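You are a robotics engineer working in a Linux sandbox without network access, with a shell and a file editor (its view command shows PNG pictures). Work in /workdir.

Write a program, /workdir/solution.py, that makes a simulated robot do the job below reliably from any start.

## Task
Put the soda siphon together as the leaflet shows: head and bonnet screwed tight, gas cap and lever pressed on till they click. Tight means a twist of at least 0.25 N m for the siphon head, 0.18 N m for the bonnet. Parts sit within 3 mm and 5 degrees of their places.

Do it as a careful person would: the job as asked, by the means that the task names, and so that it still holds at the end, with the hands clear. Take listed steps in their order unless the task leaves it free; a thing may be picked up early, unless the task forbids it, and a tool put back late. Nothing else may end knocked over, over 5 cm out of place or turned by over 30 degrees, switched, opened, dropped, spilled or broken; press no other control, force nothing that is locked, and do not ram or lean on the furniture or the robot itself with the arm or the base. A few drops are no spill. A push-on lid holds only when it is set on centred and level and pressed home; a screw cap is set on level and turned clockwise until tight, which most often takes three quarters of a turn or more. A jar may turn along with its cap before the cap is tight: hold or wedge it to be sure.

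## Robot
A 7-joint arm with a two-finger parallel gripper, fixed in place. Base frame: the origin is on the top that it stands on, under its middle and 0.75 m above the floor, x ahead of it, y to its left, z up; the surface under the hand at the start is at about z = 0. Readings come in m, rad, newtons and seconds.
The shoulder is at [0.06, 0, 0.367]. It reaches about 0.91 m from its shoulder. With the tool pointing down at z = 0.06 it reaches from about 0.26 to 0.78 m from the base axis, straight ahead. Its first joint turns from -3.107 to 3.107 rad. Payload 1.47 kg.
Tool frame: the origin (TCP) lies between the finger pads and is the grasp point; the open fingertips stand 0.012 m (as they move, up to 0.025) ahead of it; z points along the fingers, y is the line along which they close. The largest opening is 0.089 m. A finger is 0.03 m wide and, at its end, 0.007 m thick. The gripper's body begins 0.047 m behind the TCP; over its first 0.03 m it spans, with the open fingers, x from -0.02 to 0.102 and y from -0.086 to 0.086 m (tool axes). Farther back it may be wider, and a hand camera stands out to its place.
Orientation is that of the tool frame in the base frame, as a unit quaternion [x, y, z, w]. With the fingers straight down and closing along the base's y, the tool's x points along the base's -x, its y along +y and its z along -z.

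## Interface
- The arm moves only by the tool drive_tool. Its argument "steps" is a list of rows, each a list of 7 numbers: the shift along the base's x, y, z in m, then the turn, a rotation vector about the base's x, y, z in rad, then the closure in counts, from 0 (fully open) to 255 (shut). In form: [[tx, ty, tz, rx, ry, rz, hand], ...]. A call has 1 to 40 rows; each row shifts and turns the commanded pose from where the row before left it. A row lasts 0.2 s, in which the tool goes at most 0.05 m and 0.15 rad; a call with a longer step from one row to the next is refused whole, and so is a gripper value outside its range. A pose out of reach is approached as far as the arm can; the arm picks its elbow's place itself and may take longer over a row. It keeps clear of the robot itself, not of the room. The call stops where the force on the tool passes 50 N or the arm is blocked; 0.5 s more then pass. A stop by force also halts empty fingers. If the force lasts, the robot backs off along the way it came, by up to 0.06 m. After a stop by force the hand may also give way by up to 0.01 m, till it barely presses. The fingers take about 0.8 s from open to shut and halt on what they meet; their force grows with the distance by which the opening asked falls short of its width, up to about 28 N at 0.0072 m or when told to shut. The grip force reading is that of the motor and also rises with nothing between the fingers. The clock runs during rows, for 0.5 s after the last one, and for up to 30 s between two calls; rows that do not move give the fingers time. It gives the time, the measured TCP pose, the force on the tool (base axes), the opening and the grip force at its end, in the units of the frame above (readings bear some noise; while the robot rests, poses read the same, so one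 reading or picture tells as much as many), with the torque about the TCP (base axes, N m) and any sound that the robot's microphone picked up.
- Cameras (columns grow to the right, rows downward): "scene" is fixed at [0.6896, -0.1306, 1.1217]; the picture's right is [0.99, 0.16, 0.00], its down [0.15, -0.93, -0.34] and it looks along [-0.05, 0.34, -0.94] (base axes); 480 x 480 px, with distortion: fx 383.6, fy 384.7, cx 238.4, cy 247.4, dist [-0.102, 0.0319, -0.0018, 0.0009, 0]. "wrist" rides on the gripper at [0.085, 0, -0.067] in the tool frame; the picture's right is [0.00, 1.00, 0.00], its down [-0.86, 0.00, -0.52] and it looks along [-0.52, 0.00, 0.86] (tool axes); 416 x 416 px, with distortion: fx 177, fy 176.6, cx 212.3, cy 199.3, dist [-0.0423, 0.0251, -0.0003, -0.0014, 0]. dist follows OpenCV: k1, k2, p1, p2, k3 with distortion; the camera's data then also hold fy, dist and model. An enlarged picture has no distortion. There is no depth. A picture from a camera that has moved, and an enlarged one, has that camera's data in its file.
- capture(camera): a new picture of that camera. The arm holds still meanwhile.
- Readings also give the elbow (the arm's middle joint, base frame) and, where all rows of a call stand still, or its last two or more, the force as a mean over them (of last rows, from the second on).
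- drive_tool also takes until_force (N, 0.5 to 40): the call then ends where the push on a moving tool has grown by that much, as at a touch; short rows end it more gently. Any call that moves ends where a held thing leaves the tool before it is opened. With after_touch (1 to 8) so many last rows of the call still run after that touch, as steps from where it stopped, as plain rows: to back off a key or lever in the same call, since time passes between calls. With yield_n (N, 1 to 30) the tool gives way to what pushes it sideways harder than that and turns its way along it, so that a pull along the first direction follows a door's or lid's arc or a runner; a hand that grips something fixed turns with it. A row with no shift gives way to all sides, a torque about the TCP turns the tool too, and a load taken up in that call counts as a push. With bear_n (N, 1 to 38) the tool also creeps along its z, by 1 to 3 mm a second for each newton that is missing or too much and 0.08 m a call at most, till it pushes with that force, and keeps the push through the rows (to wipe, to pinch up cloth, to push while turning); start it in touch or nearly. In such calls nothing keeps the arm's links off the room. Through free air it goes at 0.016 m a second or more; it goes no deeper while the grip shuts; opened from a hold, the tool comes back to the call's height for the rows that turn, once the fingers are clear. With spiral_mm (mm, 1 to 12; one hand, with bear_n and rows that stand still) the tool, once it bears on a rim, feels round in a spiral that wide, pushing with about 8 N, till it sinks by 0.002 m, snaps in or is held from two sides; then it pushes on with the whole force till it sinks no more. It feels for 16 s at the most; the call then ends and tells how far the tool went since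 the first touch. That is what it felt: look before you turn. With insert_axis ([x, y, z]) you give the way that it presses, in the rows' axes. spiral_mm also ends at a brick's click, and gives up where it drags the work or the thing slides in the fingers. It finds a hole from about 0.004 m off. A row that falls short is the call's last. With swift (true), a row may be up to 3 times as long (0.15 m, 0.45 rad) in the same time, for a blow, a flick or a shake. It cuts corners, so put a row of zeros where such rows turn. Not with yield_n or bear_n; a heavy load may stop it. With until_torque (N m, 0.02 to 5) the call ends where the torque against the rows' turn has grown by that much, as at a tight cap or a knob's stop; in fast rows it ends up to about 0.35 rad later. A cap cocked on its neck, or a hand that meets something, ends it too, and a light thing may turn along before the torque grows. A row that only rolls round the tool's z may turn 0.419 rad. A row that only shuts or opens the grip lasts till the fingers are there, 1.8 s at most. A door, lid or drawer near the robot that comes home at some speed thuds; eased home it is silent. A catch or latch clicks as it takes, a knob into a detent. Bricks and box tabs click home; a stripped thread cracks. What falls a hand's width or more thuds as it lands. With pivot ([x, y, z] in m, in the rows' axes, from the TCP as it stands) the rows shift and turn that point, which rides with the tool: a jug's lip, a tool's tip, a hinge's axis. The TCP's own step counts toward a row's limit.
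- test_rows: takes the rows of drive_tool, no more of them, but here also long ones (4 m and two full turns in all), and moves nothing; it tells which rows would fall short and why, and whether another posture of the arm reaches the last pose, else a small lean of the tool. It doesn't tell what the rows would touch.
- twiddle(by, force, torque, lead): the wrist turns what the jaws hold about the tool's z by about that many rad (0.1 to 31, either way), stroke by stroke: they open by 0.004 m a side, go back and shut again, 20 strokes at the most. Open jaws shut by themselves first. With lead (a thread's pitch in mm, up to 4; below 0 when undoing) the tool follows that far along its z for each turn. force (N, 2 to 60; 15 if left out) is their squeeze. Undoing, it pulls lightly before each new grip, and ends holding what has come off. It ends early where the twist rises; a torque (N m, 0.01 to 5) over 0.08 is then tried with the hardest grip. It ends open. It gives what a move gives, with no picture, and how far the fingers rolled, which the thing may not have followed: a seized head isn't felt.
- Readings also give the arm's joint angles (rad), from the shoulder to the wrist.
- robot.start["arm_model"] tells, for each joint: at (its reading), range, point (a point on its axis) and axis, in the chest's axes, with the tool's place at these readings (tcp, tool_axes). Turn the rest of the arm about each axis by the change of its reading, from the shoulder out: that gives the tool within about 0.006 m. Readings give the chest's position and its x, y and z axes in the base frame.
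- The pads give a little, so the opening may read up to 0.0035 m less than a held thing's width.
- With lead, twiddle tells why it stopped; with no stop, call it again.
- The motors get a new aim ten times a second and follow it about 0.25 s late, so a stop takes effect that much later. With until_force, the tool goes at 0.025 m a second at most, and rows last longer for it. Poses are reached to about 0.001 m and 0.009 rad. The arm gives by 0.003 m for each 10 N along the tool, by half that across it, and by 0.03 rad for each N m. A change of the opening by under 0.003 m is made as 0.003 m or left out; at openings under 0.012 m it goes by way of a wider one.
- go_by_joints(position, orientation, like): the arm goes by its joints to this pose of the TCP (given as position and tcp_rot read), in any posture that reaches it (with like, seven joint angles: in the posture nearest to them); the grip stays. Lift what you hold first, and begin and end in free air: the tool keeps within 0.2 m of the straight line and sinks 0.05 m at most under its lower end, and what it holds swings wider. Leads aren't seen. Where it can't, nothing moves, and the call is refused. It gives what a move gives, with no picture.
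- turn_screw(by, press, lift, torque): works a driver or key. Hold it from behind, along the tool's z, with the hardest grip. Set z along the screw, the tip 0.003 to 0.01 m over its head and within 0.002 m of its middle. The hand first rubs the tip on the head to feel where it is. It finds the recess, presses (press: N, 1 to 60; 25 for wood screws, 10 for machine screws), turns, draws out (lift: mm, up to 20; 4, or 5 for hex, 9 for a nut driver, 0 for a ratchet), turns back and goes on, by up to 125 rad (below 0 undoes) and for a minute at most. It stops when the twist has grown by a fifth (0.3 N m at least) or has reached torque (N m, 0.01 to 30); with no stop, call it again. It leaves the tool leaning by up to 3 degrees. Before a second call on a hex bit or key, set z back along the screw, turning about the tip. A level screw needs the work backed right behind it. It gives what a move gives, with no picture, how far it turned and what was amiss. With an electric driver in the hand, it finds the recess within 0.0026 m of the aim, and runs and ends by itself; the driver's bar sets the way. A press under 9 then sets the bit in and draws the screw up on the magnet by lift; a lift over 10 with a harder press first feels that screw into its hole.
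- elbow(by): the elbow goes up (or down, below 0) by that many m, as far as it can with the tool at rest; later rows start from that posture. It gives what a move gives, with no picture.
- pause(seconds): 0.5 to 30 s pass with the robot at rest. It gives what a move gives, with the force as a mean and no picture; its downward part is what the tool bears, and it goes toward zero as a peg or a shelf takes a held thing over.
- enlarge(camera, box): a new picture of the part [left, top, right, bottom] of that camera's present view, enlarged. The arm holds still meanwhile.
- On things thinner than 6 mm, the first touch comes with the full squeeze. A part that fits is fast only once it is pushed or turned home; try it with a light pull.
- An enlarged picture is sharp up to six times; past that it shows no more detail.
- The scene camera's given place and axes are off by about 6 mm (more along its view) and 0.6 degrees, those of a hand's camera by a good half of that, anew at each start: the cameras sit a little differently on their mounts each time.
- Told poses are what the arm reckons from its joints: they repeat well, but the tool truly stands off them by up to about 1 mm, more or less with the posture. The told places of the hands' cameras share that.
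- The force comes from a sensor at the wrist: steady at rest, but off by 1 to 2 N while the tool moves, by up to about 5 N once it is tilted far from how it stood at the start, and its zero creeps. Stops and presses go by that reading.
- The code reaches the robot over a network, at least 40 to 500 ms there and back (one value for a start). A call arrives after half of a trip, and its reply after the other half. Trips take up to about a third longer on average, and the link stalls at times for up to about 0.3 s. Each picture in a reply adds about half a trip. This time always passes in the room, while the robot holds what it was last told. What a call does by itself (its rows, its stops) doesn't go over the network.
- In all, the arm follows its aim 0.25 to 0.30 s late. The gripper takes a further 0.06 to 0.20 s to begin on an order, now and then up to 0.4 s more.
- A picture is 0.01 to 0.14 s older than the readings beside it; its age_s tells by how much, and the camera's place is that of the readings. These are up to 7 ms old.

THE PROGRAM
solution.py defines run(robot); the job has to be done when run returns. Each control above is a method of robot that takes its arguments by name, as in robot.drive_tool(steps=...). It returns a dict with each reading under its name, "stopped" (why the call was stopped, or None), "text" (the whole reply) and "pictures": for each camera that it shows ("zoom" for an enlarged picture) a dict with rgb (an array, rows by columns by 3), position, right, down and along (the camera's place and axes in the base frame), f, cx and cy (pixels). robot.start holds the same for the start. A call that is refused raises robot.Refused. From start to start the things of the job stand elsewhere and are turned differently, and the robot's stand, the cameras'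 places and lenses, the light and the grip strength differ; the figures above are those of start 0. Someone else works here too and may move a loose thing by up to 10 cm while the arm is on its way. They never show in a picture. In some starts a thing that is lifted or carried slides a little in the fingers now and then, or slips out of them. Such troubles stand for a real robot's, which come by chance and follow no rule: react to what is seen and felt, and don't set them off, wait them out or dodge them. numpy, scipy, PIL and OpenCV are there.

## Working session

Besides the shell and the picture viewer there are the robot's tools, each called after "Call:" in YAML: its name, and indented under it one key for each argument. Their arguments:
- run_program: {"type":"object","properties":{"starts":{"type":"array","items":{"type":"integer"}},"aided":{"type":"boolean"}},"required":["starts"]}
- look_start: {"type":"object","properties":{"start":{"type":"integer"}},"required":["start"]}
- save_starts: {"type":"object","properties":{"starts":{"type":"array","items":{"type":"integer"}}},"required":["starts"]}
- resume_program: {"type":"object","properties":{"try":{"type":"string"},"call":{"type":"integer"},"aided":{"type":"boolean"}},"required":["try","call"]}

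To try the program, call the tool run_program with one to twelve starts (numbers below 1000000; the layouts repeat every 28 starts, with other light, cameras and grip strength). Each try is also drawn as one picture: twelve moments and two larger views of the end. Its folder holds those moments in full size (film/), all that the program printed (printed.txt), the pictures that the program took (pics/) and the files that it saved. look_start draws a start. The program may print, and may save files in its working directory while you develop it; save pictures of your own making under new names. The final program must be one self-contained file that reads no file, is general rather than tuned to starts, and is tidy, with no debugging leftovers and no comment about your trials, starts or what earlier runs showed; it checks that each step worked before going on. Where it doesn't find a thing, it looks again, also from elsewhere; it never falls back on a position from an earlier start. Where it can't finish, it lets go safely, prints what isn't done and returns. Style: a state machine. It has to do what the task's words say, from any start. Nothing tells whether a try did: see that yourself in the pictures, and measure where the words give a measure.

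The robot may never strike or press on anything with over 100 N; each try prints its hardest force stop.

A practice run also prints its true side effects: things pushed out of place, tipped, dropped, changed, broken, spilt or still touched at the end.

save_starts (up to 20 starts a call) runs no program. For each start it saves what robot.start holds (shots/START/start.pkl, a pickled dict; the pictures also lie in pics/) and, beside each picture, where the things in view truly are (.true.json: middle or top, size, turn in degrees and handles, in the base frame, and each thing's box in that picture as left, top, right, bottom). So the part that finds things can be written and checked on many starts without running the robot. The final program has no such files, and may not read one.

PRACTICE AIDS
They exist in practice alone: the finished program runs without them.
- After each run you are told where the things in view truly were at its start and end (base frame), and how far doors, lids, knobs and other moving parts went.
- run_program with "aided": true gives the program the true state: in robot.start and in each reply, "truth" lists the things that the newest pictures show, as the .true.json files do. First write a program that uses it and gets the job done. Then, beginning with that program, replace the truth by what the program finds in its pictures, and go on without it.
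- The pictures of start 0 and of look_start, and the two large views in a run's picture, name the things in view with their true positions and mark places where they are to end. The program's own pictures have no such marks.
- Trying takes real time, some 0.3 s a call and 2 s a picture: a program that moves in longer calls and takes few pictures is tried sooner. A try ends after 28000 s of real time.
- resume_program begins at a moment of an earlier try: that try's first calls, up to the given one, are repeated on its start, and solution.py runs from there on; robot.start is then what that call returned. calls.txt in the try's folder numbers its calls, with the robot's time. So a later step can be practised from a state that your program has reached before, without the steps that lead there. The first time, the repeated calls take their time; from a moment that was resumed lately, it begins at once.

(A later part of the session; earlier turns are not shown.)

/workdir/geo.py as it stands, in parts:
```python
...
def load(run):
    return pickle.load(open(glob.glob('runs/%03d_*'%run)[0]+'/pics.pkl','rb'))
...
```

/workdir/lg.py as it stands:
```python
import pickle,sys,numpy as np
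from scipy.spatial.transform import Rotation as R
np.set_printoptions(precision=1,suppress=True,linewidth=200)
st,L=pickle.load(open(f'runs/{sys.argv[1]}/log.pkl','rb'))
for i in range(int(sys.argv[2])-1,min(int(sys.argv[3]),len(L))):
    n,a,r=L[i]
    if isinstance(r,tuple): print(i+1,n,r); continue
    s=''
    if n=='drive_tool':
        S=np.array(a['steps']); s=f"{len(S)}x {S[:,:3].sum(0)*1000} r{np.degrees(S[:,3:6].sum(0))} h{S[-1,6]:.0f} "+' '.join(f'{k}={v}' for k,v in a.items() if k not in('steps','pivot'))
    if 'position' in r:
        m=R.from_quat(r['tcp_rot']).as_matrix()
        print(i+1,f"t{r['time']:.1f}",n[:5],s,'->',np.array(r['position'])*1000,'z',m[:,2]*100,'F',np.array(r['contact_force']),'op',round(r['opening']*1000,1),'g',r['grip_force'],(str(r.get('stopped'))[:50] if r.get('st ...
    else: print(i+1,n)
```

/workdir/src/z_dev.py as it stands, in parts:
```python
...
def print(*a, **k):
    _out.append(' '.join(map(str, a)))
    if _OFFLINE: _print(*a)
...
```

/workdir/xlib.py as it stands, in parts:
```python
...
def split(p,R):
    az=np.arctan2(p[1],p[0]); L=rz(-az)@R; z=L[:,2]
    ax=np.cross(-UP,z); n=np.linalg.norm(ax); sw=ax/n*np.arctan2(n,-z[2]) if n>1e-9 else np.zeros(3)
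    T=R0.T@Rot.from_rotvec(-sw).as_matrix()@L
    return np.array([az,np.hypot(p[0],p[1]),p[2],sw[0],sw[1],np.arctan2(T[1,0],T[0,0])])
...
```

```bash
cd /workdir && cat src/f_job.py
```

```text
# ----------------------------------------------------------------------------- the job

class State(Enum):
    FIND_BOTTLE = auto()
    MEASURE_BOTTLE = auto()
    SURVEY = auto()
    PREPARE = auto()
    LOCATE = auto()
    PLAN = auto()
    PICK = auto()
    SET_DOWN = auto()
    PLACE = auto()
    TAMP = auto()
    SCREW = auto()
    PRESS = auto()
    LET_GO = auto()
    CHECK = auto()
    RECOVER = auto()
    STOP = auto()


@dataclass
class Thread:
    push: float     # N with which the part is held on its thread
    twist: float    # N m at which the turning ends
    hop: float      # mm by which the open fingers rise over the part's arms to turn back


@dataclass
class Step:
    """One picture of the leaflet. Heights are those of the part's underside, in millimetres."""
    part: Thing
    base: Thing         # what it is centred on
    seat: float         # where it sits in the end
    rim: float          # where it can first meet something
    started: float      # below this it has found its way on
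    deepest: float      # it is lowered no farther
    force: float        # N with which it is set on
    finish: State = State.LET_GO
    offset: float = 0   # from the axis, along the head's gas arm
    inside: bool = False
    thread: Thread = None


STEPS = (
    Step(RISER, BORE, 21, 171, 24.5, 16, 3, inside=True),
    Step(SEAL, RISER, 174, 187, 178.5, 172, 2.5, State.TAMP),
    Step(HEAD, BORE, 154.8, 187, 167, 157, 3, State.SCREW, thread=Thread(5, 0.40, 44)),
    Step(SPRING, HEAD, 191, 209, 200, 197, 2.5, inside=True),
    Step(PIN, SPRING, 199, 213, 202.5, 196, 2.5, inside=True),
    Step(BONNET, HEAD, 199, 219, 206.5, 198, 7, State.SCREW, thread=Thread(9, 0.28, 1)),
    Step(CAP, HEAD, 181, 191.5, 185.5, 179, 6, State.PRESS, offset=38),
    Step(LEVER, HEAD, 216, 226, 220.5, 214, 9, State.PRESS),
)
NUDGES = [np.zeros(3)] + [level(side * 2 * np.pi / sides) * radius * MM
                          for radius, sides in ((1.3, 6), (2.6, 9)) for side in range(sides)]
TILES = [(left, 70, left + 160, 230) for left in (0, 128, 256)]
ANYWHERE = [(np.array([(-0.4, -1), (1.2, -1), (1.2, 1), (-0.4, 1)]), UNKNOWN_HEIGHT)]
HARDEST_PUSH = 45
TRIES = 10


class Job:
    """The state machine: each state is the method of its name and returns the next state."""

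    def __init__(self, robot):
        self.arm, self.refused = Arm(robot), robot.Refused
        self.table, self.bore, self.neck_views = None, None, []
        self.todo = list(STEPS)
        self.early = None       # parts to fetch before the siphon stands in their way
        self.installed = {}     # poses of the parts on the siphon
        self.doubted = []       # parts, and poses of theirs that have led to a setback
        self.move = None
        self.held = None        # pose of the part in the tool frame
        self.fast = False       # whether the part has been felt to be home
        self.setbacks, self.plans, self.resume = 0, 0, None

    def run(self):
        state = State.FIND_BOTTLE
        while state is not State.STOP:
            try:
                state = getattr(self, state.name.lower())()
            except (Setback, self.refused) as trouble:
                print(f"{self.part.name}, {state.name}: {trouble}")
                self.setbacks, self.resume = self.setbacks + 1, getattr(trouble, "then", None)
                state = State.RECOVER if self.setbacks < TRIES + 4 else State.STOP
        if self.todo:
            print("Not done:", ", ".join(step.part.name for step in self.todo))
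        else:
            print("The siphon is put together.")

    # -- what is known

    @property
    def step(self):
        return self.todo[0]

    @property
    def part(self):
        return self.early[0] if self.early else self.step.part

    @property
    def carried(self):
        return self.arm.pose @ self.held

    def space(self, without=None):
        return Space(self.table.prisms(without), self.table.wall) if self.table else Space(ANYWHERE)

    def seat(self):
        """The pose in which the step's part is to end."""
        step = self.step
        base = self.installed.get(step.base, shift(self.bore))
        return at_height(base @ shift(X * step.offset * MM), step.seat * MM)

    def install(self, part, pose):
        """Notes a part as standing straight on its seat, under its gripped section."""
        seat = next(step.seat for step in STEPS if step.part is part) * MM
        pose = shift(placed(pose, UP * part.grip * MM)) @ turn(UP * heading(pose[:3, 0]))
        self.installed[part] = self.table.parts[part] = at_height(pose, seat)

    def close_ups(self, point, radius, height, count=3):
        return self.arm.look_round(point, height, count, self.space(), self.space(without=self.part),
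                                   lambda: [self.arm.close_up(point, radius)])

    def sweep(self, point):
        return self.arm.look_round(point, 0.42, 4, self.space(), Space([]),
                                   lambda: [self.arm.picture(tile) for tile in TILES])

    # -- finding things

    def find_bottle(self):
        arm, overviews = self.arm, []
        side = np.copysign(0.5 + 0.25 * (self.setbacks % 3), arm.pose[1, 3])
        for azimuth in np.linspace(side, -side, 2 + self.setbacks):
            position = arm.chain.shoulder * (1, 1, 0) + 0.32 * level(azimuth) + 0.45 * UP
            arm.travel(looking(position, 0.6 * azimuth, 0.2), self.space())
            overviews.append(arm.picture((58, 10, 358, 310)))
        arm.eye.learn_tint(overviews)
        for spot in bottle_spots(overviews):
            self.neck_views = self.close_ups(spot, 0.04, 0.42, 4)
            self.bore = calibrate(arm.eye, self.neck_views, spot)
            if self.bore is not None:
                return State.MEASURE_BOTTLE
        raise Setback("the bottle is not to be seen", State.FIND_BOTTLE)

    def measure_bottle(self):
        """Refines the neck's place and the camera's mounting from close by."""
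        self.table = Table(self.sweep(self.bore), self.bore)
        views = self.neck_views + self.close_ups(self.bore, 0.035, 0.23, 4)
        self.bore = calibrate(self.arm.eye, views, self.bore)
        if self.bore is None:
            raise Setback("the views of the bottle's neck do not agree", State.FIND_BOTTLE)
        return State.SURVEY

    def survey(self):
        """Maps the table; for a part that does not show, looks again from other places."""
        parts = [step.part for step in self.todo if step.part not in self.installed]
        stations = [pose[:3, 3] for part, pose in self.doubted if part is self.part][-1:]
        stations += [self.bore + 0.25 * level(self.setbacks + side * np.pi / 2) for side in range(4)]
        for station in (self.bore, *stations):
            views = self.sweep(station)
            if station is self.bore:
                self.table = Table(views, self.bore)
                self.table.parts.update(self.installed)
            else:
                self.table.map_room(views)
            self.table.search(parts, views, self.doubted)
            self.table.search([self.part], views, self.doubted, leaning=True)
            if self.part in self.table.parts:
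                return State.PREPARE if self.early is None else State.LOCATE
        self.doubted.clear()
        raise Setback("it is not to be seen", State.SURVEY)

    def prepare(self):
        """Sees which parts the finished siphon would put out of reach."""
        table, chain = self.table, self.arm.chain
        siphon = prisms_of(SIPHON.pieces, at_height(shift(self.bore), 0))
        self.early = [part for part in (SPRING, PIN, BONNET, CAP, LEVER) if part in table.parts
                      and not Planner(part, table, chain, siphon).fetch(table.parts[part])
                      and Planner(part, table, chain).fetch(table.parts[part])]
        return State.LOCATE

    def locate(self):
        """Measures the part's pose from three sides."""
        part, table = self.part, self.table
        if part not in table.parts:
            return State.SURVEY
        guess = table.parts[part]
        spot, radius = showing(part, guess)
        views = self.close_ups(spot, radius + 0.012, 0.2 + spot[2] / 2)
        if racked(part, guess):
            score, pose = racked_riser(guess, views)
        else:
            spot, belief = table.below(spot), partial(trust, part, self.doubted, 1)
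            measure = partial(recognise, part, table.in_sight(spot, views), spot, 0.014, belief)
            score, pose = measure()
            if score < 0.5:
                score, pose = max((score, pose), measure(leaning=True), key=first)
        if score < 0.3:
            raise Setback("it is not where it was seen", State.SURVEY)
        table.enter(part, pose)
        return State.PLAN

    # -- handling a part

    def plan(self):
        part, step = self.part, self.step
        pose, planner = self.table.parts[part], Planner(part, self.table, self.arm.chain)
        if self.early:
            self.move = planner.fetch(pose)
            if self.move is None:
                self.early.pop(0)
                return State.LOCATE
        elif part in self.installed:
            self.move = next(planner.moves(pose, [pose], True, 0), None)
        else:
            seat = at_height(self.seat(), max(step.deepest, step.seat) * MM)
            yaws = [0] if part is LEVER else np.arange(12) * np.pi / 6
            self.move = planner.plan(pose, [seat @ turn(UP * yaw) for yaw in yaws],
                                     np.pi / 2 + 0.01 if step.inside else 0)
        self.plans += 1
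        if self.move is None or self.plans > 3 * TRIES:
            raise Setback("there is no way to take it", None if part in self.installed else State.SURVEY)
        return State.PICK

    def pick(self):
        arm, part, move, space = self.arm, self.part, self.move, self.space()
        pose = self.table.parts[part]
        arm.travel(space.hover(pose @ move.grip, opened_from(move.width).whole), space)
        if part in self.installed:
            self.take(pose)
            return State.SCREW if self.step.thread else State.PRESS
        self.last_look(pose)
        self.take(pose)
        return State.PLACE if move.final else State.SET_DOWN

    def last_look(self, pose):
        """Makes sure from above the part that it has not been moved meanwhile."""
        arm, part = self.arm, self.part
        spot, radius = showing(part, pose)
        if arm.awkwardness(arm.pose, spot, self.space(without=part)) < 0.8:
            seen, support = fit(part, pose, [arm.close_up(spot, radius)],
                                (3 * MM, 3 * MM, 0.3 * MM, 0.005, 0.005, 0.1), 3 * MM,
                                POST_HEIGHT if racked(part, pose) else -1)
            if support < 0.3 or flat_distance(placed(seen, part.middle), spot) > 4 * MM:
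                raise Setback("it has been moved")

    def take(self, pose, gap=GAP):
        """Comes straight down and grips the part, which is at this pose."""
        arm, width, tool = self.arm, self.move.width, pose @ self.move.grip
        arm.jaws(width + gap)
        arm.cross(tool)
        arm.settle(at_height(tool, arm.pose[2, 3]))
        arm.go(tool, 0.005, until_force=5)
        arm.settle(tool)
        arm.tare()
        arm.jaws(max(width - self.part.squeeze * MM, 0))
        arm.news = ""
        if not self.holding() or arm.opening > width + 3 * MM:
            raise Setback(f"the fingers shut to {arm.opening / MM:.1f} mm")
        held = inverse(arm.pose) @ pose
        self.held = shift(Y * (inverse(self.move.grip) - held)[1, 3]) @ held

    def holding(self):
        """Whether something keeps the fingers apart; the soft seal hardly does."""
        arm = self.arm
        return "left the tool" not in arm.news and (
            self.part is SEAL or arm.opening > (arm.asked + self.move.width) / 2 - 0.3 * MM)

    def carry(self, goal):
        """Brings the part over the goal and sees how it sits in the fingers by then."""
        arm, space = self.arm, self.space(without=self.part)
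        load = placed(self.held, self.part.corners)
        above = space.hover(arm.pose, arm.bulk(load))
        arm.go(at_height(arm.pose, above[2, 3]), 0.02)
        arm.cross(above)
        arm.travel(space.hover(goal @ inverse(self.held), arm.bulk(load)), space, load)
        if not self.holding():
            raise Setback("it has slipped out of the fingers")
        self.regard()

    def regard(self):
        """Corrects the part's pose in the hand; it can only slide and swing between the pads."""
        arm, part, guess = self.arm, self.part, self.carried
        view = arm.close_up(placed(guess, part.middle), 1.2 * part.size + 0.008)
        across = arm.pose[:3, 1]
        along = level(heading(across) - np.pi / 2)
        doubt = (0.4 * MM, 0.2 * MM, 0.7 * MM, 0.002, 0.04 if part is RISER else 0.006,
                 0.002 if part.round or lean(guess) > 0.3 else 0.1)
        sightings = []
        for slide in (0, 3, 6, 9):
            pose, support = fit(part, raised(guess, -slide * MM), [view], doubt, 2 * MM,
                                axes=np.array([along, across, np.cross(along, across)]).T,
                                centre=placed(arm.pose, UP * 0.02))
            sightings.append((support - 0.3 * (slide > 0), pose))
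        support, pose = max(sightings, key=first)
        if support > 0.4:
            self.held = inverse(arm.pose) @ pose

    def set_down(self):
        """Sets the part on a spot of the table, from where it can be taken anew."""
        arm, part, goal = self.arm, self.part, self.move.goal
        self.carry(goal)
        tool = goal @ inverse(self.held)
        arm.cross(tool)
        if not arm.glide(raised(tool, 6 * MM), 0.005, until_force=4):
            arm.settle(raised(tool, 6 * MM))
            arm.glide(raised(tool, -6 * MM), 0.002, until_force=2.5)
        if goal is not self.table.parts[part]:
            self.table.parts[part], self.early = goal, self.early[1:]
        self.release()
        return State.LOCATE

    def release(self):
        self.held = None
        self.arm.jaws(self.move.width + GAP)
        self.arm.withdraw(self.space())

    def place(self):
        """Lowers the part into its place; where it lands on a rim, feels for the way nearby."""
        arm, step, goal = self.arm, self.step, self.move.goal
        if step.thread:
            goal = goal @ turn(UP * (arm.chain.solve(goal @ self.move.grip)[6] + TWIST_LIMIT))
        self.carry(goal)
        gripped = placed(self.held, UP * step.part.grip * MM)
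        for nudge in NUDGES:
            over, down = (at_height(shift(nudge) @ goal, height * MM) @ inverse(self.held)
                          for height in (step.rim + 4, step.deepest))
            arm.glide(over, 0.005, until_force=step.force + 2)
            arm.settle(over, gripped, 0.4 * MM)
            arm.tare()
            arm.glide(at_height(arm.pose, down[2, 3]), 0.002, until_force=step.force)
            if not self.holding():
                raise Setback("it has slipped out of the fingers")
            if self.carried[2, 3] < step.started * MM:
                self.install(step.part, self.carried)
                self.fast = step.finish is State.LET_GO
                return step.finish
        raise Setback("it does not go on")

    # -- bringing a part home

    def touch_top(self, opening):
        """Lets go of the part and sets the fingertips on it; tells how high it stands proud."""
        arm = self.arm
        top = self.step.seat * MM + self.part.corners[:, 2].max() + fingertip(opening)
        over = at_height(frame(arm.pose[:3, :3], self.seat()[:3, 3]), top + 0.015)
        self.held = None
        arm.jaws(self.move.width + GAP)
        arm.go(at_height(arm.pose, over[2, 3]), 0.01)
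        arm.jaws(opening)
        arm.settle(over)
        arm.tare()
        arm.glide(at_height(arm.pose, top - 6 * MM), 0.002, until_force=5)
        return arm.pose[2, 3] - top

    def tamp(self):
        """Lets the seal spring back to round, then pushes it down."""
        self.fast = abs(self.touch_top(0.017)) < 3 * MM
        return State.LET_GO

    def screw(self):
        """Turns clockwise, stroke by stroke, until a fresh push meets the twist at once."""
        arm, thread = self.arm, self.step.thread
        for _ in range(14):
            start, pivot = arm.joints[6], (self.carried - arm.pose)[:3, 3] * (1, 1, 0)
            stopped = arm.roll(max(TWIST_LIMIT - start, 0), 0.05, pivot=pivot.tolist(),
                               bear_n=thread.push, until_torque=thread.twist)
            if "torque" not in str(stopped):
                self.regrip()
            elif arm.joints[6] - start < 0.4:
                self.fast = True
                return State.LET_GO
        raise Setback("it does not get tight")

    def regrip(self):
        """Takes a new grip, turned back as far as the part's shape and the wrist allow."""
        arm, part, twist = self.arm, self.part, self.arm.joints[6]
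        back = twist + TWIST_LIMIT if part.round else np.pi * (twist > 0.2)
        pose = at_height(self.seat(), self.carried[2, 3]) @ turn(
            UP * (heading(self.carried[:3, 0]) - heading(self.seat()[:3, 0]) + back))
        self.install(part, self.carried)
        self.held = None
        arm.jaws(self.move.width + 2 * GAP)
        arm.go(raised(arm.pose, self.step.thread.hop * MM))
        arm.roll(-back, 0.4)
        self.take(pose, 2 * GAP)

    def press(self):
        """Pushes harder and harder, along a line that does not tip the bottle, until it clicks.

        The cap is pushed on its top. The lever is held by its post, which keeps it from
        turning, while the fingertips bear on its cup.
        """
        arm, slant = self.arm, self.seat()[:3, 0] * self.step.offset / 250
        if self.part is CAP:
            self.touch_top(0.003)
        elif abs(askew := turn_between(self.seat(), self.carried)[2]) > 0.03:
            arm.roll(askew, 0.03, until_torque=0.15)
        lowest = arm.pose[2, 3] - 6 * MM
        for _ in range(25):
            self.fast = self.fast or "snap" in arm.news or "click" in arm.news
            if self.fast or arm.force[2] > HARDEST_PUSH or arm.pose[2, 3] < lowest:
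                break
            arm.bear(HARDEST_PUSH + 1, slant)
        for _ in range(12):
            if arm.force[2] > 2:
                arm.bear(0, slant)
        return State.LET_GO

    def let_go(self):
        if self.held is None:
            self.arm.withdraw(self.space())
        else:
            self.install(self.part, self.carried)
            self.release()
        return State.CHECK

    def check(self):
        """Sees from three sides whether the part sits in its place."""
        step, part, installed = self.step, self.part, self.installed
        views = self.close_ups(placed(installed[part], UP * part.grip * MM),
                               0.075 if HEAD in installed else 0.035, 0.27)
        if HEAD in installed and part is not HEAD:
            self.install(HEAD, seated(HEAD, installed[HEAD], views)[0])
        pose, support = seated(part, installed[part], views, step.rim * MM if step.inside else -1,
                               0 if part.round else 0.6)
        if support < 0.3:
            del installed[part], self.table.parts[part]
            raise Setback("it is not in its place", State.SURVEY)
        self.install(part, pose)
        off = at_height(installed[part], pose[2, 3])[:3, 3] - self.seat()[:3, 3]
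        askew = part is LEVER and abs(turn_between(self.seat(), pose)[2]) > np.radians(4)
        if not self.fast or askew or np.linalg.norm(off) > 2.7 * MM:
            if step.finish not in (State.SCREW, State.PRESS):
                self.table.parts[part] = at_height(installed.pop(part), pose[2, 3])
                self.early = [part]
            raise Setback(f"it is not home; off by {np.round(off / MM, 1)} mm", State.PLAN)
        self.todo.pop(0)
        self.setbacks, self.plans, self.doubted = 0, 0, []
        return State.LOCATE if self.todo else State.STOP

    def recover(self):
        """Puts back what the hand holds, gets clear, and begins the step anew or gives up."""
        arm, part = self.arm, self.part
        loose = self.table is not None and part in self.table.parts and part not in self.installed
        if loose and self.held is not None and not self.holding():
            self.resume = State.SURVEY
            if self.move.final and flat_distance(self.carried[:3, 3], self.seat()[:3, 3]) < 0.01:
                self.install(part, self.carried)
                self.fast, self.resume = self.step.finish is State.LET_GO, State.CHECK
        elif loose and self.held is not None:
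            if self.setbacks < TRIES + 2:
                self.move.goal = self.table.parts[part]
                self.doubted.append((part, self.move.goal))
                return State.SET_DOWN
            arm.glide(at_height(arm.pose, 0), 0.005, until_force=3)
        elif loose:
            self.doubted.append((part, self.table.parts[part]))
        if arm.asked < WIDEST:
            self.release()
        if self.setbacks >= TRIES:
            return State.STOP
        if self.resume:
            return self.resume
        if self.early is None:
            return State.FIND_BOTTLE
        return State.CHECK if part in self.installed else State.LOCATE


def run(robot):
    Job(robot).run()
```

```bash
cd /workdir && cat runs/028_start4/dev.txt | cut -c1-200; ls runs/028_start4 runs/028_start4/film
```

```text
[0 t=0] find_bottle riser tube
[17 t=34] measure_bottle riser tube
    bore [ 349.8 -295.   170. ] [0.35, -0.295, 0.088] mount [ 1.9  1.3 -1.4  1.3 -2.1 -1.7]
[41 t=64] survey riser tube
    riser tube [ 654.6 -269.2] e2 | neck seal [ 463.6 -287. ] e0 | siphon head [  14.4 -322.9] e3 | valve spring [ 586.2 -422.7] e1 | valve pin [ 583.4 -155.7] e2 | bonnet [ 210.  -432.7] e2 | gas cap
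[57 t=79] prepare riser tube
    early []
[57 t=79] locate riser tube
    located sup 0.90 moved [0.9 0.8 0.3] err [-0.6 -0.3  0.3] lean 0.0/0
[64 t=117] plan riser tube
    tilt 0>0 width 12.0 final True goal [ 349.8 -295.    21. ]
[64 t=117] pick riser tube
    pre-grasp sup 0.83 moved [0.1 0.  0. ] err [-0.4 -0.3  0. ] lean 0.1/0
    grip 11.9 21.4 F [ 0.1  0.1 -0.2]
[70 t=129] place riser tube
    CHAOS drop at [ 456.5 -316.   403.8]
      heard thud at call 75
riser tube, PLACE: a move was cut short (the held thing left the tool)
[76 t=142] recover riser tube
[79 t=146] check riser tube
    check riser tube sup 0.86 moved [0.1 0.5 0.4] yaw 0.0 err [-0.4  0.   0.4] lean 0.1/0
[85 t=157] locate neck seal
    located sup 0.84  err [-0.3  0.2  0. ] lean 0.2/0
[91 t=168] plan neck seal
    tilt 0>0 width 26.0 final True goal [ 349.5 -295.   174. ]
[91 t=168] pick neck seal
    pre-grasp sup 0.89 moved [ 0.2 -0.1 -0.2] err [-0.1  0.1 -0.1] lean 0.2/0
    grip 23.5 0.1 F [ 0.  -0.1  0. ]
[97 t=179] place neck seal
    CHAOS drop at [ 350.1 -295.1  281.1]
neck seal, PLACE: a move was cut short (the held thing left the tool)
[103 t=192] recover neck seal
[106 t=196] check neck seal
    check neck seal sup 0.48 moved [ 0.9 -0.  -5.6] yaw -0.0 err [-159.4   77.   168.4] lean 0.0/0
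neck seal, CHECK: it is not home; off by [ 0.1 -0.  -5.6] mm
[112 t=206] recover neck seal
[112 t=206] plan neck seal
[112 t=206] locate neck seal
    located sup 0.00  err [-509.  372.    0.] lean 0.0/0
neck seal, LOCATE: it is not where it was seen
[118 t=216] recover neck seal
[118 t=216] survey neck seal
    neck seal [ 508.6 -372.1] e0 | siphon head [  14.6 -323. ] e3 | valve spring [ 586.6 -422.9] e1 | valve pin [ 584.5 -154.9] e2 | bonnet [ 210.2 -432.5] e2 | gas cap [ 484.5 -175.5] e1 | soda lever
[134 t=230] locate neck seal
    located sup 0.82  err [-0.   0.2  0. ] lean 0.2/0
[141 t=257] plan neck seal
    tilt 0>0 width 26.0 final True goal [ 349.5 -295.   174. ]
[141 t=257] pick neck seal
    pre-grasp sup 0.85 moved [ 0.3 -0.1 -0.2] err [ 0.3  0.1 -0.1] lean 0.2/0
    grip 24.0 0.9 F [-0.1 -0.1  0.1]
[147 t=271] place neck seal
    held sups [0.73, 0.85, 0.39, 0.43] open 24.0 moved [-0.2 -0.1 -0.7] before: err [-0.4 -0.  -0.1] lean 0.1/0 after: err [-0.7 -0.1 -0.8] lean 0.2/0
    touch False part z 173.1 tool [ 350.2 -295.4  201.4] F [ 0.4 -0.1  1.9]
[155 t=287] tamp neck seal
    touch True  tool [ 349.6 -295.2  206.9] F [ 0.1 -0.3  1. ]
[160 t=295] let_go neck seal
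[162 t=298] check neck seal
    check neck seal sup 0.87 moved [0.2 0.8 0.4] yaw -0.1 err [0.1 0.2 0.4] lean 0.0/0
[168 t=308] locate siphon head
    located sup 0.73  err [ 0.5  1.6 -0. ] lean 90.5/90 yaw -0.8
[175 t=320] plan siphon head
    tilt 31>60 width 21.6 final False goal [441.9 -34.4   0. ]
[175 t=320] pick siphon head
    pre-grasp sup 0.88 moved [ 0.  -0.2 -0. ] err [ 0.6  1.3 -0. ] lean 90.3/90 yaw -1.4
    grip 21.3 27.6 F [ 0.  -0.1  0.3]
[183 t=336] set_down siphon head
    CHAOS drop at [  51.7 -317.2   34.6]
siphon head, SET_DOWN: a move was cut short (the held thing left the tool)
[186 t=342] recover siphon head
[189 t=346] survey siphon head
    siphon head [  23.5 -316.8] e3 | valve spring [ 586.1 -422.7] e1 | valve pin [ 583.8 -155.3] e2 | bonnet [ 210.2 -432.4] e2 | gas cap [ 484.4 -175.5] e1 | soda lever [ 121.  -362.8] e2
[207 t=364] locate siphon head
    located sup 0.71  err [ 0.5  1.  -0.3] lean 104.4/105 yaw 36.3
[214 t=393] plan siphon head
    tilt 30>75 width 21.6 final False goal [443.2 -33.1   0. ]
[214 t=393] pick siphon head
    pre-grasp sup 0.92 moved [-0.1 -0.1 -0.1] err [ 0.4  0.9 -0.4] lean 104.2/105 yaw 35.9
    grip 20.8 21.7 F [ 0.  -0.2  0. ]
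[223 t=409] set_down siphon head
    held sups [0.55, 0.55, 0.3, 0.3] open 20.8 moved [-0.2 -0.4  0.2] before: err [0.5 0.6 0.5] lean 0.3/1 yaw 1.1 after: err [0.2 0.2 0.6] lean 0.3/1 yaw 0.0
    touch True part z 1.2 tool [458.2 -18.4  61.2] F [-0.1  0.3  0.3]
[239 t=436] locate siphon head
    located sup 0.66  err [ 0.4 -1.   0.2] lean 0.4/0 yaw -0.3
[246 t=448] plan siphon head
    tilt 0>0 width 43.6 final True goal [ 349.8 -295.   157. ]
[246 t=448] pick siphon head
    pre-grasp sup 0.79 moved [-0.1  0.2  0. ] err [ 0.4 -0.8  0.3] lean 0.2/0 yaw -0.5
    grip 44.0 27.7 F [ 0.1 -0.3  0. ]
[252 t=463] place siphon head
    held sups [0.78, 0.55, 0.52, 0.37] open 44.0 moved [-0.2  0.  -0.1] before: err [-0.5  1.4 -0.1] lean 0.3/1 yaw -0.3 after: err [-0.7  1.4 -0.2] lean 0.5/1 yaw -0.3
    touch True part z 162.7 tool [ 350.4 -295.   198.7] F [0.1 0.6 1. ]
[261 t=481] screw siphon head
    roll 5.70 q7 2.838 part z 160.0 F [ 3.1 -0.7  3.4] T [0.18, -0.2, 0.03] 
    grip 44.0 22.7 F [0.1 0.  0. ]
    roll 3.15 q7 2.836 part z 158.6 F [-2.1  1.2  5.2] T [0.02, 0.04, 0.04] 
    grip 44.0 22.6 F [-0.1 -0.1  0.2]
    roll 3.17 q7 2.857 part z 157.2 F [ 2.2 -0.3  2.9] T [-0.04, 0.01, 0.04] 
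    grip 44.0 27.4 F [ 0.1 -0.2  0.2]
    roll 3.16 q7 2.85 part z 155.6 F [-1.4  1.9  6.4] T [0.0, 0.09, 0.04] 
    grip 44.0 22.5 F [-0.5 -1.3  0.4]
    roll 3.18 q7 0.346 part z 155.3 F [ 0.9 -1.   0.5] T [-0.04, -0.01, -0.12] stopped in row 16: the torque grew by the amount asked; the 
    roll 2.50 q7 0.515 part z 154.7 F [ 0.5 -0.3  0.7] T [-0.04, 0.11, 0.02] stopped in row 6: the torque grew by the amount asked; the c
[302 t=608] let_go siphon head
[305 t=612] check siphon head
    check siphon head sup 0.79 moved [0.3 0.9 0.7] yaw 2.1 err [ 0.4 -0.2  0.5] lean 0.2/0 yaw -0.6
[312 t=624] locate valve spring
    located sup 0.52  err [-0.3 -0.1  0. ] lean 0.3/0
[319 t=637] plan valve spring
    tilt 0>0 width 11.6 final True goal [ 350.  -294.9  197. ]
[319 t=637] pick valve spring
    pre-grasp sup 0.66 moved [ 0.5 -0.2 -0.1] err [ 0.2 -0.3 -0. ] lean 0.3/0
    grip 11.9 18.1 F [0.1 0.1 0.2]
[326 t=649] place valve spring
    CHAOS drop at [ 586.7 -421.9   65.7]
      heard thud at call 329
valve spring, PLACE: a move was cut short (the held thing left the tool)
[330 t=657] recover valve spring
[333 t=661] survey valve spring
    valve spring [ 486.2 -385.9] e1 | valve pin [ 583.8 -155.5] e2 | bonnet [ 210.3 -432.6] e2 | gas cap [ 484.2 -175.8] e1 | soda lever [ 119.3 -363.1] e2
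[350 t=679] locate valve spring
    located sup 0.55  err [-0.2  0.5  0. ] lean 0.2/0
[357 t=707] plan valve spring
    tilt 0>0 width 11.6 final True goal [ 350.  -294.9  197. ]
[357 t=707] pick valve spring
    pre-grasp sup 0.75 moved [-0.1 -0.1 -0.1] err [-0.3  0.5 -0. ] lean 0.2/0
    grip 11.6 18.9 F [0.1 0.1 0. ]
[364 t=721] place valve spring
    held sups [0.67, 0.65, 0.7, 0.6] open 11.6 moved [-0.1 -0.1 -0.7] before: err [-0.8  0.2  0.3] lean 0.1/0 after: err [-0.9  0.  -0.3] lean 0.2/0
    touch False part z 198.2 tool [ 350.  -294.6  237.2] F [-0.3  0.   0.2]
[375 t=738] let_go valve spring
[378 t=742] check valve spring
    check siphon head sup 0.80 moved [-0.1 -0.   0.8] yaw -0.0 err [ 0.3 -0.3  0.6] lean 0.2/0 yaw -0.6
    check valve spring sup 0.73 moved [-0.1  1.1 -0. ] yaw 0.1 err [-0.3 -0.2 -0. ] lean 0.1/0
[384 t=752] locate valve pin
    located sup 0.76  err [-0.  -0.4  0. ] lean 0.1/0
[390 t=764] plan valve pin
    tilt 0>0 width 6.8 final True goal [ 349.7 -294.2  199. ]
[390 t=764] pick valve pin
    pre-grasp sup 0.94 moved [-0.3  0.4 -0. ] err [-0.3  0.  -0. ] lean 0.2/0
    grip 6.7 28.0 F [-0.1 -0.2 -0.2]
[396 t=777] place valve pin
    CHAOS drop at [ 582.8 -153.9   76.2]
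valve pin, PLACE: a move was cut short (the held thing left the tool)
[400 t=784] recover valve pin
[403 t=788] survey valve pin
      heard thud at call 425
      heard thud at call 429
    valve pin [372.9 -75.2] e671 | bonnet [ 210.5 -432.3] e2 | gas cap [ 484.6 -175.4] e1 | soda lever [ 120.5 -362.8] e2
[470 t=884] locate valve pin
    located sup 0.00  err [-640.  691.  763.] lean 0.0/90
valve pin, LOCATE: it is not where it was seen
[477 t=901] recover valve pin
[477 t=901] survey valve pin
    valve pin [ 288.6 -442.5] e430 | bonnet [ 210.4 -432.5] e2 | gas cap [ 484.6 -175.6] e1 | soda lever [ 119.6 -362.9] e2
[510 t=952] locate valve pin
    located sup 0.00  err [-640.  691.  763.] lean 0.0/90
valve pin, LOCATE: it is not where it was seen
[520 t=971] recover valve pin
[520 t=971] survey valve pin
    valve pin [ 323.4 -118.6] e654 | bonnet [ 210.3 -432.3] e2 | gas cap [ 484.5 -175.4] e1 | soda lever [ 120.7 -362.7] e2
[552 t=1024] locate valve pin
    located sup 0.00  err [-640.  691.  763.] lean 0.0/90
valve pin, LOCATE: it is not where it was seen
[560 t=1040] recover valve pin
[560 t=1040] survey valve pin
    valve pin NONE | bonnet [ 210.  -432.5] e2 | gas cap [ 484.5 -175.5] e1 | soda lever [ 119.4 -362.9] e2
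valve pin, SURVEY: it is not to be seen
[659 t=1178] recover valve pin
[659 t=1178] survey valve pin
    valve pin [ 539.5 -293.2] e410 | bonnet [ 210.3 -432.5] e2 | gas cap [ 484.4 -175.5] e1 | soda lever [ 119.4 -363. ] e2
[742 t=1287] locate valve pin
    located sup 0.00  err [-640.  691.  763.] lean 0.0/90
valve pin, LOCATE: it is not where it was seen
[749 t=1303] recover valve pin
[749 t=1303] survey valve pin
    valve pin [ 230.5 -278.3] e581 | bonnet [ 210.2 -432.4] e2 | gas cap [ 484.2 -175.7] e1 | soda lever [ 119.5 -362.9] e2
[783 t=1352] locate valve pin
    located sup 0.00  err [-640.  691.  763.] lean 0.0/90
valve pin, LOCATE: it is not where it was seen
[791 t=1368] recover valve pin
[791 t=1368] survey valve pin
    valve pin NONE | bonnet [ 210.4 -432.5] e2 | gas cap [ 484.7 -175.5] e1 | soda lever [ 120.7 -362.8] e2
valve pin, SURVEY: it is not to be seen
[891 t=1512] recover valve pin
[891 t=1512] survey valve pin
    valve pin [ 544.  -314.7] e388 | bonnet [ 210.3 -432.6] e2 | gas cap [ 484.5 -175.7] e1 | soda lever [ 119.7 -363. ] e2
[942 t=1588] locate valve pin
    located sup 0.00  err [-640.  691.  763.] lean 0.0/90
valve pin, LOCATE: it is not where it was seen
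[949 t=1602] recover valve pin
[949 t=1602] survey valve pin
      refused go_by_joints it found no way there; nothing moved
    valve pin NONE | bonnet [ 210.3 -432.4] e2 | gas cap [ 484.3 -175.6] e1 | soda lever [ 119.5 -363. ] e2
valve pin, SURVEY: it found no way there; nothing moved
[985 t=1664] recover valve pin
Not done: valve pin, bonnet, gas cap, soda lever
calls 985 t=1664 cpu 342
runs/028_start4:
calls.txt
dev.txt
film
film.png
log.pkl
pics
printed.txt
solution.py

runs/028_start4/film:
00_0s.png
01_40s.png
02_113s.png
03_165s.png
04_248s.png
05_405s.png
06_564s.png
07_869s.png
08_1020s.png
09_1196s.png
10_1486s.png
11_1664s.png
```

```bash
cd /workdir && cat runs/028_start4/printed.txt | tail -30 | cut -c1-260; python3 lg.py 028_start4 415 432 | cut -c1-260
```

```text
riser tube, PLACE: a move was cut short (the held thing left the tool)
neck seal, PLACE: a move was cut short (the held thing left the tool)
neck seal, CHECK: it is not home; off by [ 0.1 -0.  -5.6] mm
neck seal, LOCATE: it is not where it was seen
siphon head, SET_DOWN: a move was cut short (the held thing left the tool)
valve spring, PLACE: a move was cut short (the held thing left the tool)
valve pin, PLACE: a move was cut short (the held thing left the tool)
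valve pin, LOCATE: it is not where it was seen
valve pin, LOCATE: it is not where it was seen
valve pin, LOCATE: it is not where it was seen
valve pin, SURVEY: it is not to be seen
valve pin, LOCATE: it is not where it was seen
valve pin, LOCATE: it is not where it was seen
valve pin, SURVEY: it is not to be seen
valve pin, LOCATE: it is not where it was seen
valve pin, SURVEY: it found no way there; nothing moved
Not done: valve pin, bonnet, gas cap, soda lever
calls 985 t=1664 cpu 342
415 enlarge
416 enlarge
417 t805.3 go_by  -> [ 349.4 -295.2  420.3] z [  -0.1    0.2 -100. ] F [0.3 0.3 0.2] op 88.8 g 0.1   
418 enlarge
419 enlarge
420 enlarge
421 t825.0 go_by  -> [484.2 -86.1 419.8] z [  -0.4   -0.2 -100. ] F [0.  0.5 0.3] op 88.8 g 0.0   
422 enlarge
423 enlarge
424 enlarge
425 t830.1 go_by  -> [484.6 -84.3 419.6] z [  -0.2    0.2 -100. ] F [0.1 0.5 0.6] op 88.8 g 0.0  thud 
426 enlarge
427 enlarge
428 enlarge
429 t834.3 go_by  -> [484.6 -84.5 420.1] z [   0.1    0.2 -100. ] F [0.2 0.4 0.4] op 88.8 g 0.1  thud 
430 enlarge
431 enlarge
432 enlarge
```

View /workdir/runs/028_start4/film/07_869s.png

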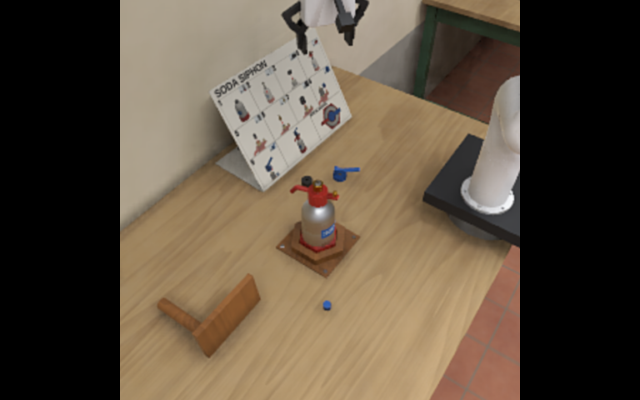

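```bash
cd /workdir && cat > t30.py <<'E'
import pickle,sys
st,L=pickle.load(open(f'runs/{sys.argv[1]}/log.pkl','rb'))
names=sys.argv[2].split(',')
last={}
for i,(n,k,r) in enumerate(L,1):
    if isinstance(r,dict):
        for t in r.get('truth',[]) or []:
            if any(x in t['name'] for x in names):
                key=(tuple(t['centre']),t['tilt'],t['yaw'])
                if last.get(t['name'])!=key:
                    last[t['name']]=key; print(i,n,r.get('time'),t['name'],key)
E
python3 t30.py 028_start4 board,pin; python3 lg.py 028_start4 394 404 | cut -c1-260; python3 - <<'E'
import pickle
st,L=pickle.load(open('/workdir/runs/028_start4/log.pkl','rb'))
for i in (417,421,425,429,433):
    n,k,r=L[i-1]; print(i,k,r['joint angles'],r['elbow'],r['text'][:300])
E
```

```text
1 go_by_joints 3.0 valve pin ((0.583, -0.154, 0.021), 0, -125.0)
34 go_by_joints 54.3 peg board ((0.6, -0.281, 0.084), 0, -152.0)
396 drive_tool 776.9 valve pin ((0.583, -0.154, 0.021), 1, -126.0)
397 drive_tool 778.3 valve pin ((0.583, -0.154, 0.047), 1, -126.0)
398 drive_tool 779.7 valve pin ((0.583, -0.154, 0.089), 0, -126.0)
399 drive_tool 782.1 valve pin ((0.583, -0.154, 0.018), 0, -124.0)
400 drive_tool 784.0 valve pin ((0.584, -0.154, -0.003), 5, -124.0)
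401 drive_tool 785.4 valve pin ((0.586, -0.156, -0.003), 5, -125.0)
402 drive_tool 786.5 valve pin ((0.587, -0.157, -0.003), 5, -126.0)
403 drive_tool 788.4 valve pin ((0.589, -0.159, -0.003), 5, -127.0)
404 go_by_joints 790.3 valve pin ((0.591, -0.162, -0.003), 5, -128.0)
405 go_by_joints 792.2 valve pin ((0.592, -0.164, -0.003), 5, -130.0)
406 enlarge None valve pin ((0.593, -0.165, -0.003), 5, -130.0)
408 enlarge None valve pin ((0.594, -0.166, -0.003), 5, -131.0)
409 go_by_joints 796.5 valve pin ((0.596, -0.17, -0.003), 5, -133.0)
410 enlarge None valve pin ((0.597, -0.17, -0.003), 5, -133.0)
411 enlarge None valve pin ((0.597, -0.171, -0.003), 5, -133.0)
412 enlarge None valve pin ((0.598, -0.171, -0.003), 5, -133.0)
413 go_by_joints 800.9 valve pin ((0.6, -0.175, -0.003), 5, -136.0)
414 enlarge None valve pin ((0.6, -0.176, -0.003), 5, -136.0)
415 enlarge None valve pin ((0.601, -0.176, -0.003), 5, -136.0)
416 enlarge None valve pin ((0.601, -0.177, -0.003), 5, -136.0)
417 go_by_joints 805.3 valve pin ((0.604, -0.182, -0.003), 5, -139.0)
419 enlarge None valve pin ((0.604, -0.183, -0.003), 5, -139.0)
420 enlarge None valve pin ((0.605, -0.183, -0.003), 5, -139.0)
421 go_by_joints 825.0 valve pin ((0.615, -0.21, -0.003), 5, -151.0)
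422 enlarge None valve pin ((0.615, -0.211, -0.003), 5, -151.0)
424 enlarge None valve pin ((0.616, -0.212, -0.003), 5, -152.0)
425 go_by_joints 830.1 valve pin ((0.379, 0.156, -0.265), 111, 32.0)
426 enlarge None valve pin ((0.392, 0.088, -0.423), 140, 104.0)
427 enlarge None valve pin ((0.484, -0.165, -0.676), 26, -15.0)
428 enlarge None valve pin ((0.623, -0.576, -0.723), 153, 24.0)
429 go_by_joints 834.3 valve pin ((0.64, -0.691, -0.742), 90, 130.0)
471 go_by_joints 890.0 peg board ((0.642, -0.393, 0.038), 96, -179.0)
394 t774.2 drive 9x [ -0.  -0. -44.] r[-0.   0.   0.2] h204 until_force=5 -> [ 583.2 -154.3   50. ] z [   0.     0.3 -100. ] F [0.2 0.3 0.6] op 18.1 g 0.0   
395 t775.5 drive 2x [0. 0. 0.] r[0. 0. 0.] h204  -> [ 583.2 -154.3   50.3] z [   0.     0.3 -100. ] F [0.3 0.5 0.8] op 18.1 g 0.1   
396 t776.9 drive 1x [0. 0. 0.] r[0. 0. 0.] h255  -> [ 583.2 -154.3   50.3] z [   0.     0.3 -100. ] F [0.2 0.3 0.6] op 6.7 g 28.0   
397 t778.3 drive 2x [ 0.  0. 27.] r[0. 0. 0.] h255  -> [ 582.8 -153.9   76.2] z [  -0.1    0.1 -100. ] F [0.3 0.4 0.2] op 6.7 g 27.7   
398 t779.7 drive 2x [ 0.   0.  41.1] r[0. 0. 0.] h255  -> [ 582.7 -154.2  118.2] z [   0.1    0.1 -100. ] F [0.3 0.3 0.2] op 6.7 g 27.7   
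399 t782.1 drive 6x [0. 0. 0.] r[0. 0. 0.] h224  -> [ 582.9 -154.   117.9] z [   0.1    0.1 -100. ] F [0.2 0.4 0.4] op 10.8 g 0.1   
400 t784.0 drive 4x [0 0 0] r[0. 0. 0.] h255  -> [ 583.  -154.   117.9] z [   0.1    0.1 -100. ] F [0.3 0.5 0.4] op 0.0 g 22.9   
401 t785.4 drive 1x [0. 0. 0.] r[0. 0. 0.] h204  -> [ 582.9 -154.   117.8] z [   0.1    0.1 -100. ] F [0.2 0.5 0.5] op 18.1 g 0.0   
402 t786.5 drive 1x [0. 0. 0.] r[0. 0. 0.] h204  -> [ 582.9 -154.   117.9] z [   0.1    0.1 -100. ] F [0.2 0.3 0.5] op 18.1 g 0.1   
403 t788.4 drive 1x [0. 0. 0.] r[0. 0. 0.] h0  -> [ 582.9 -154.   117.8] z [   0.1    0.1 -100. ] F [0.1 0.4 0.5] op 88.8 g 0.1   
404 t790.3 go_by  -> [ 494.9 -259.   283.1] z [   0.4    0.8 -100. ] F [0.  0.4 0.6] op 88.8 g 0.1   
417 {'position': [0.34982852624570976, -0.2949888995115773, 0.41999920755362025], 'like': [-0.794376380090582, -0.22346132306364963, -2.3793726163931608e-07, 2.009997158756068, -2.917786650904299e-06, 1.3549827072411704, -2.15984764529551], 'orientation': [0.7758561858846421, 0.630909802446212, 1.2620158203292377e-07, 1.3422221504380892e-06]} [-0.724, -0.223, -0.063, 2.007, -0.014, 1.358, -2.152] [0.0482, 0.0063, 0.6639] time: 805.3
position: [0.3494, -0.2952, 0.4203]
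tcp_rot: [0.775, 0.632, 0.0, -0.001]
contact_force: [0.3, 0.3, 0.2]
ft_torque: [-0.04, 0.05, 0.0]
opening: 0.0888
grip_force: 0.1
joint angles: [-0.724, -0.223, -0.063, 2.007, -0.014, 1.358, -2.152]
elbow: [0.0482, 0.0063, 0.6639]
chest position: [0.00
421 {'position': [0.4849042745540911, -0.08462181538307384, 0.4199994953909899], 'like': [-0.19660372811791885, -0.1573509719865116, 6.987615810829759e-09, 1.9446281328589814, -2.2711586441400042e-06, 1.354241558008232, -2.1598436699184407], 'orientation': [0.555686005668217, 0.8313922438313425, 4.819751127442894e-07, 1.1643097516086793e-06]} [-0.202, -0.155, 0.003, 1.943, -0.002, 1.358, -2.162] [0.0661, -0.0009, 0.6648] time: 825.0
position: [0.4842, -0.0861, 0.4198]
tcp_rot: [0.555, 0.832, -0.002, -0.001]
contact_force: [0.0, 0.5, 0.3]
ft_torque: [-0.07, 0.01, -0.01]
opening: 0.0888
grip_force: 0.0
joint angles: [-0.202, -0.155, 0.003, 1.943, -0.002, 1.358, -2.162]
elbow: [0.0661, -0.0009, 0.6648]
chest position: 
425 {'position': [0.4849042702853034, -0.08462181479258195, 0.4199994891061369], 'like': [-0.19637339790664568, -0.15699308281709384, 3.530910470656739e-06, 1.9442642172144344, -1.5689849659939348e-06, 1.3542474939525724, -0.5888136982855082], 'orientation': [0.9808124361014379, 0.19495375140565882, 1.1771260000796431e-06, 4.878766724726339e-07]} [-0.194, -0.157, -0.002, 1.944, 0.0, 1.356, -0.586] [0.0661, -0.0009, 0.6648] time: 830.1
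position: [0.4846, -0.0843, 0.4196]
tcp_rot: [0.981, 0.193, -0.001, -0.001]
contact_force: [0.1, 0.5, 0.6]
ft_torque: [-0.07, 0.02, 0.0]
opening: 0.0888
grip_force: 0.0
joint angles: [-0.194, -0.157, -0.002, 1.944, 0.0, 1.356, -0.586]
elbow: [0.0661, -0.0009, 0.6648]
chest position: [0.0
429 {'position': [0.4849042661864565, -0.08462181370093225, 0.4199994830521928], 'like': [-0.19661521169895393, -0.15665236817631373, -1.6621648365559632e-07, 1.9439176805365308, -2.2203807873663128e-06, 1.3542531571199268, 0.9817372918130124], 'orientation': [0.8313922438070822, -0.5556860057044507, 1.1898725006478777e-06, -4.925559008982592e-07]} [-0.29, -0.159, 0.084, 1.944, 0.016, 1.354, 0.969] [0.0661, 0.0029, 0.6651] time: 834.3
position: [0.4846, -0.0845, 0.4201]
tcp_rot: [0.831, -0.556, 0.0, -0.001]
contact_force: [0.2, 0.4, 0.4]
ft_torque: [-0.05, 0.03, 0.0]
opening: 0.0888
grip_force: 0.1
joint angles: [-0.29, -0.159, 0.084, 1.944, 0.016, 1.354, 0.969]
elbow: [0.0661, 0.0029, 0.6651]
chest position: [0.0001,
433 {'position': [0.48490427059310715, -0.08462181431832118, 0.4199994894077038], 'like': [-0.19684554688125597, -0.15701017609198456, -3.6906644876558395e-06, 1.9442816166413686, -2.922751677075764e-06, 1.3542471197005785, 2.552299968343856], 'orientation': [-0.19495374979123234, 0.9808124364223343, -4.876293323494344e-07, 1.176496693244462e-06]} [-0.293, -0.162, 0.089, 1.95, 0.014, 1.351, 2.545] [0.0661, 0.0029, 0.6651] time: 838.7
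position: [0.4844, -0.0845, 0.4197]
tcp_rot: [-0.193, 0.981, -0.001, 0.001]
contact_force: [-0.1, 0.3, 0.6]
ft_torque: [-0.03, -0.02, 0.0]
opening: 0.0888
grip_force: 0.1
joint angles: [-0.293, -0.162, 0.089, 1.95, 0.014, 1.351, 2.545]
elbow: [0.0661, 0.0029, 0.6651]
chest position: [0.0
```

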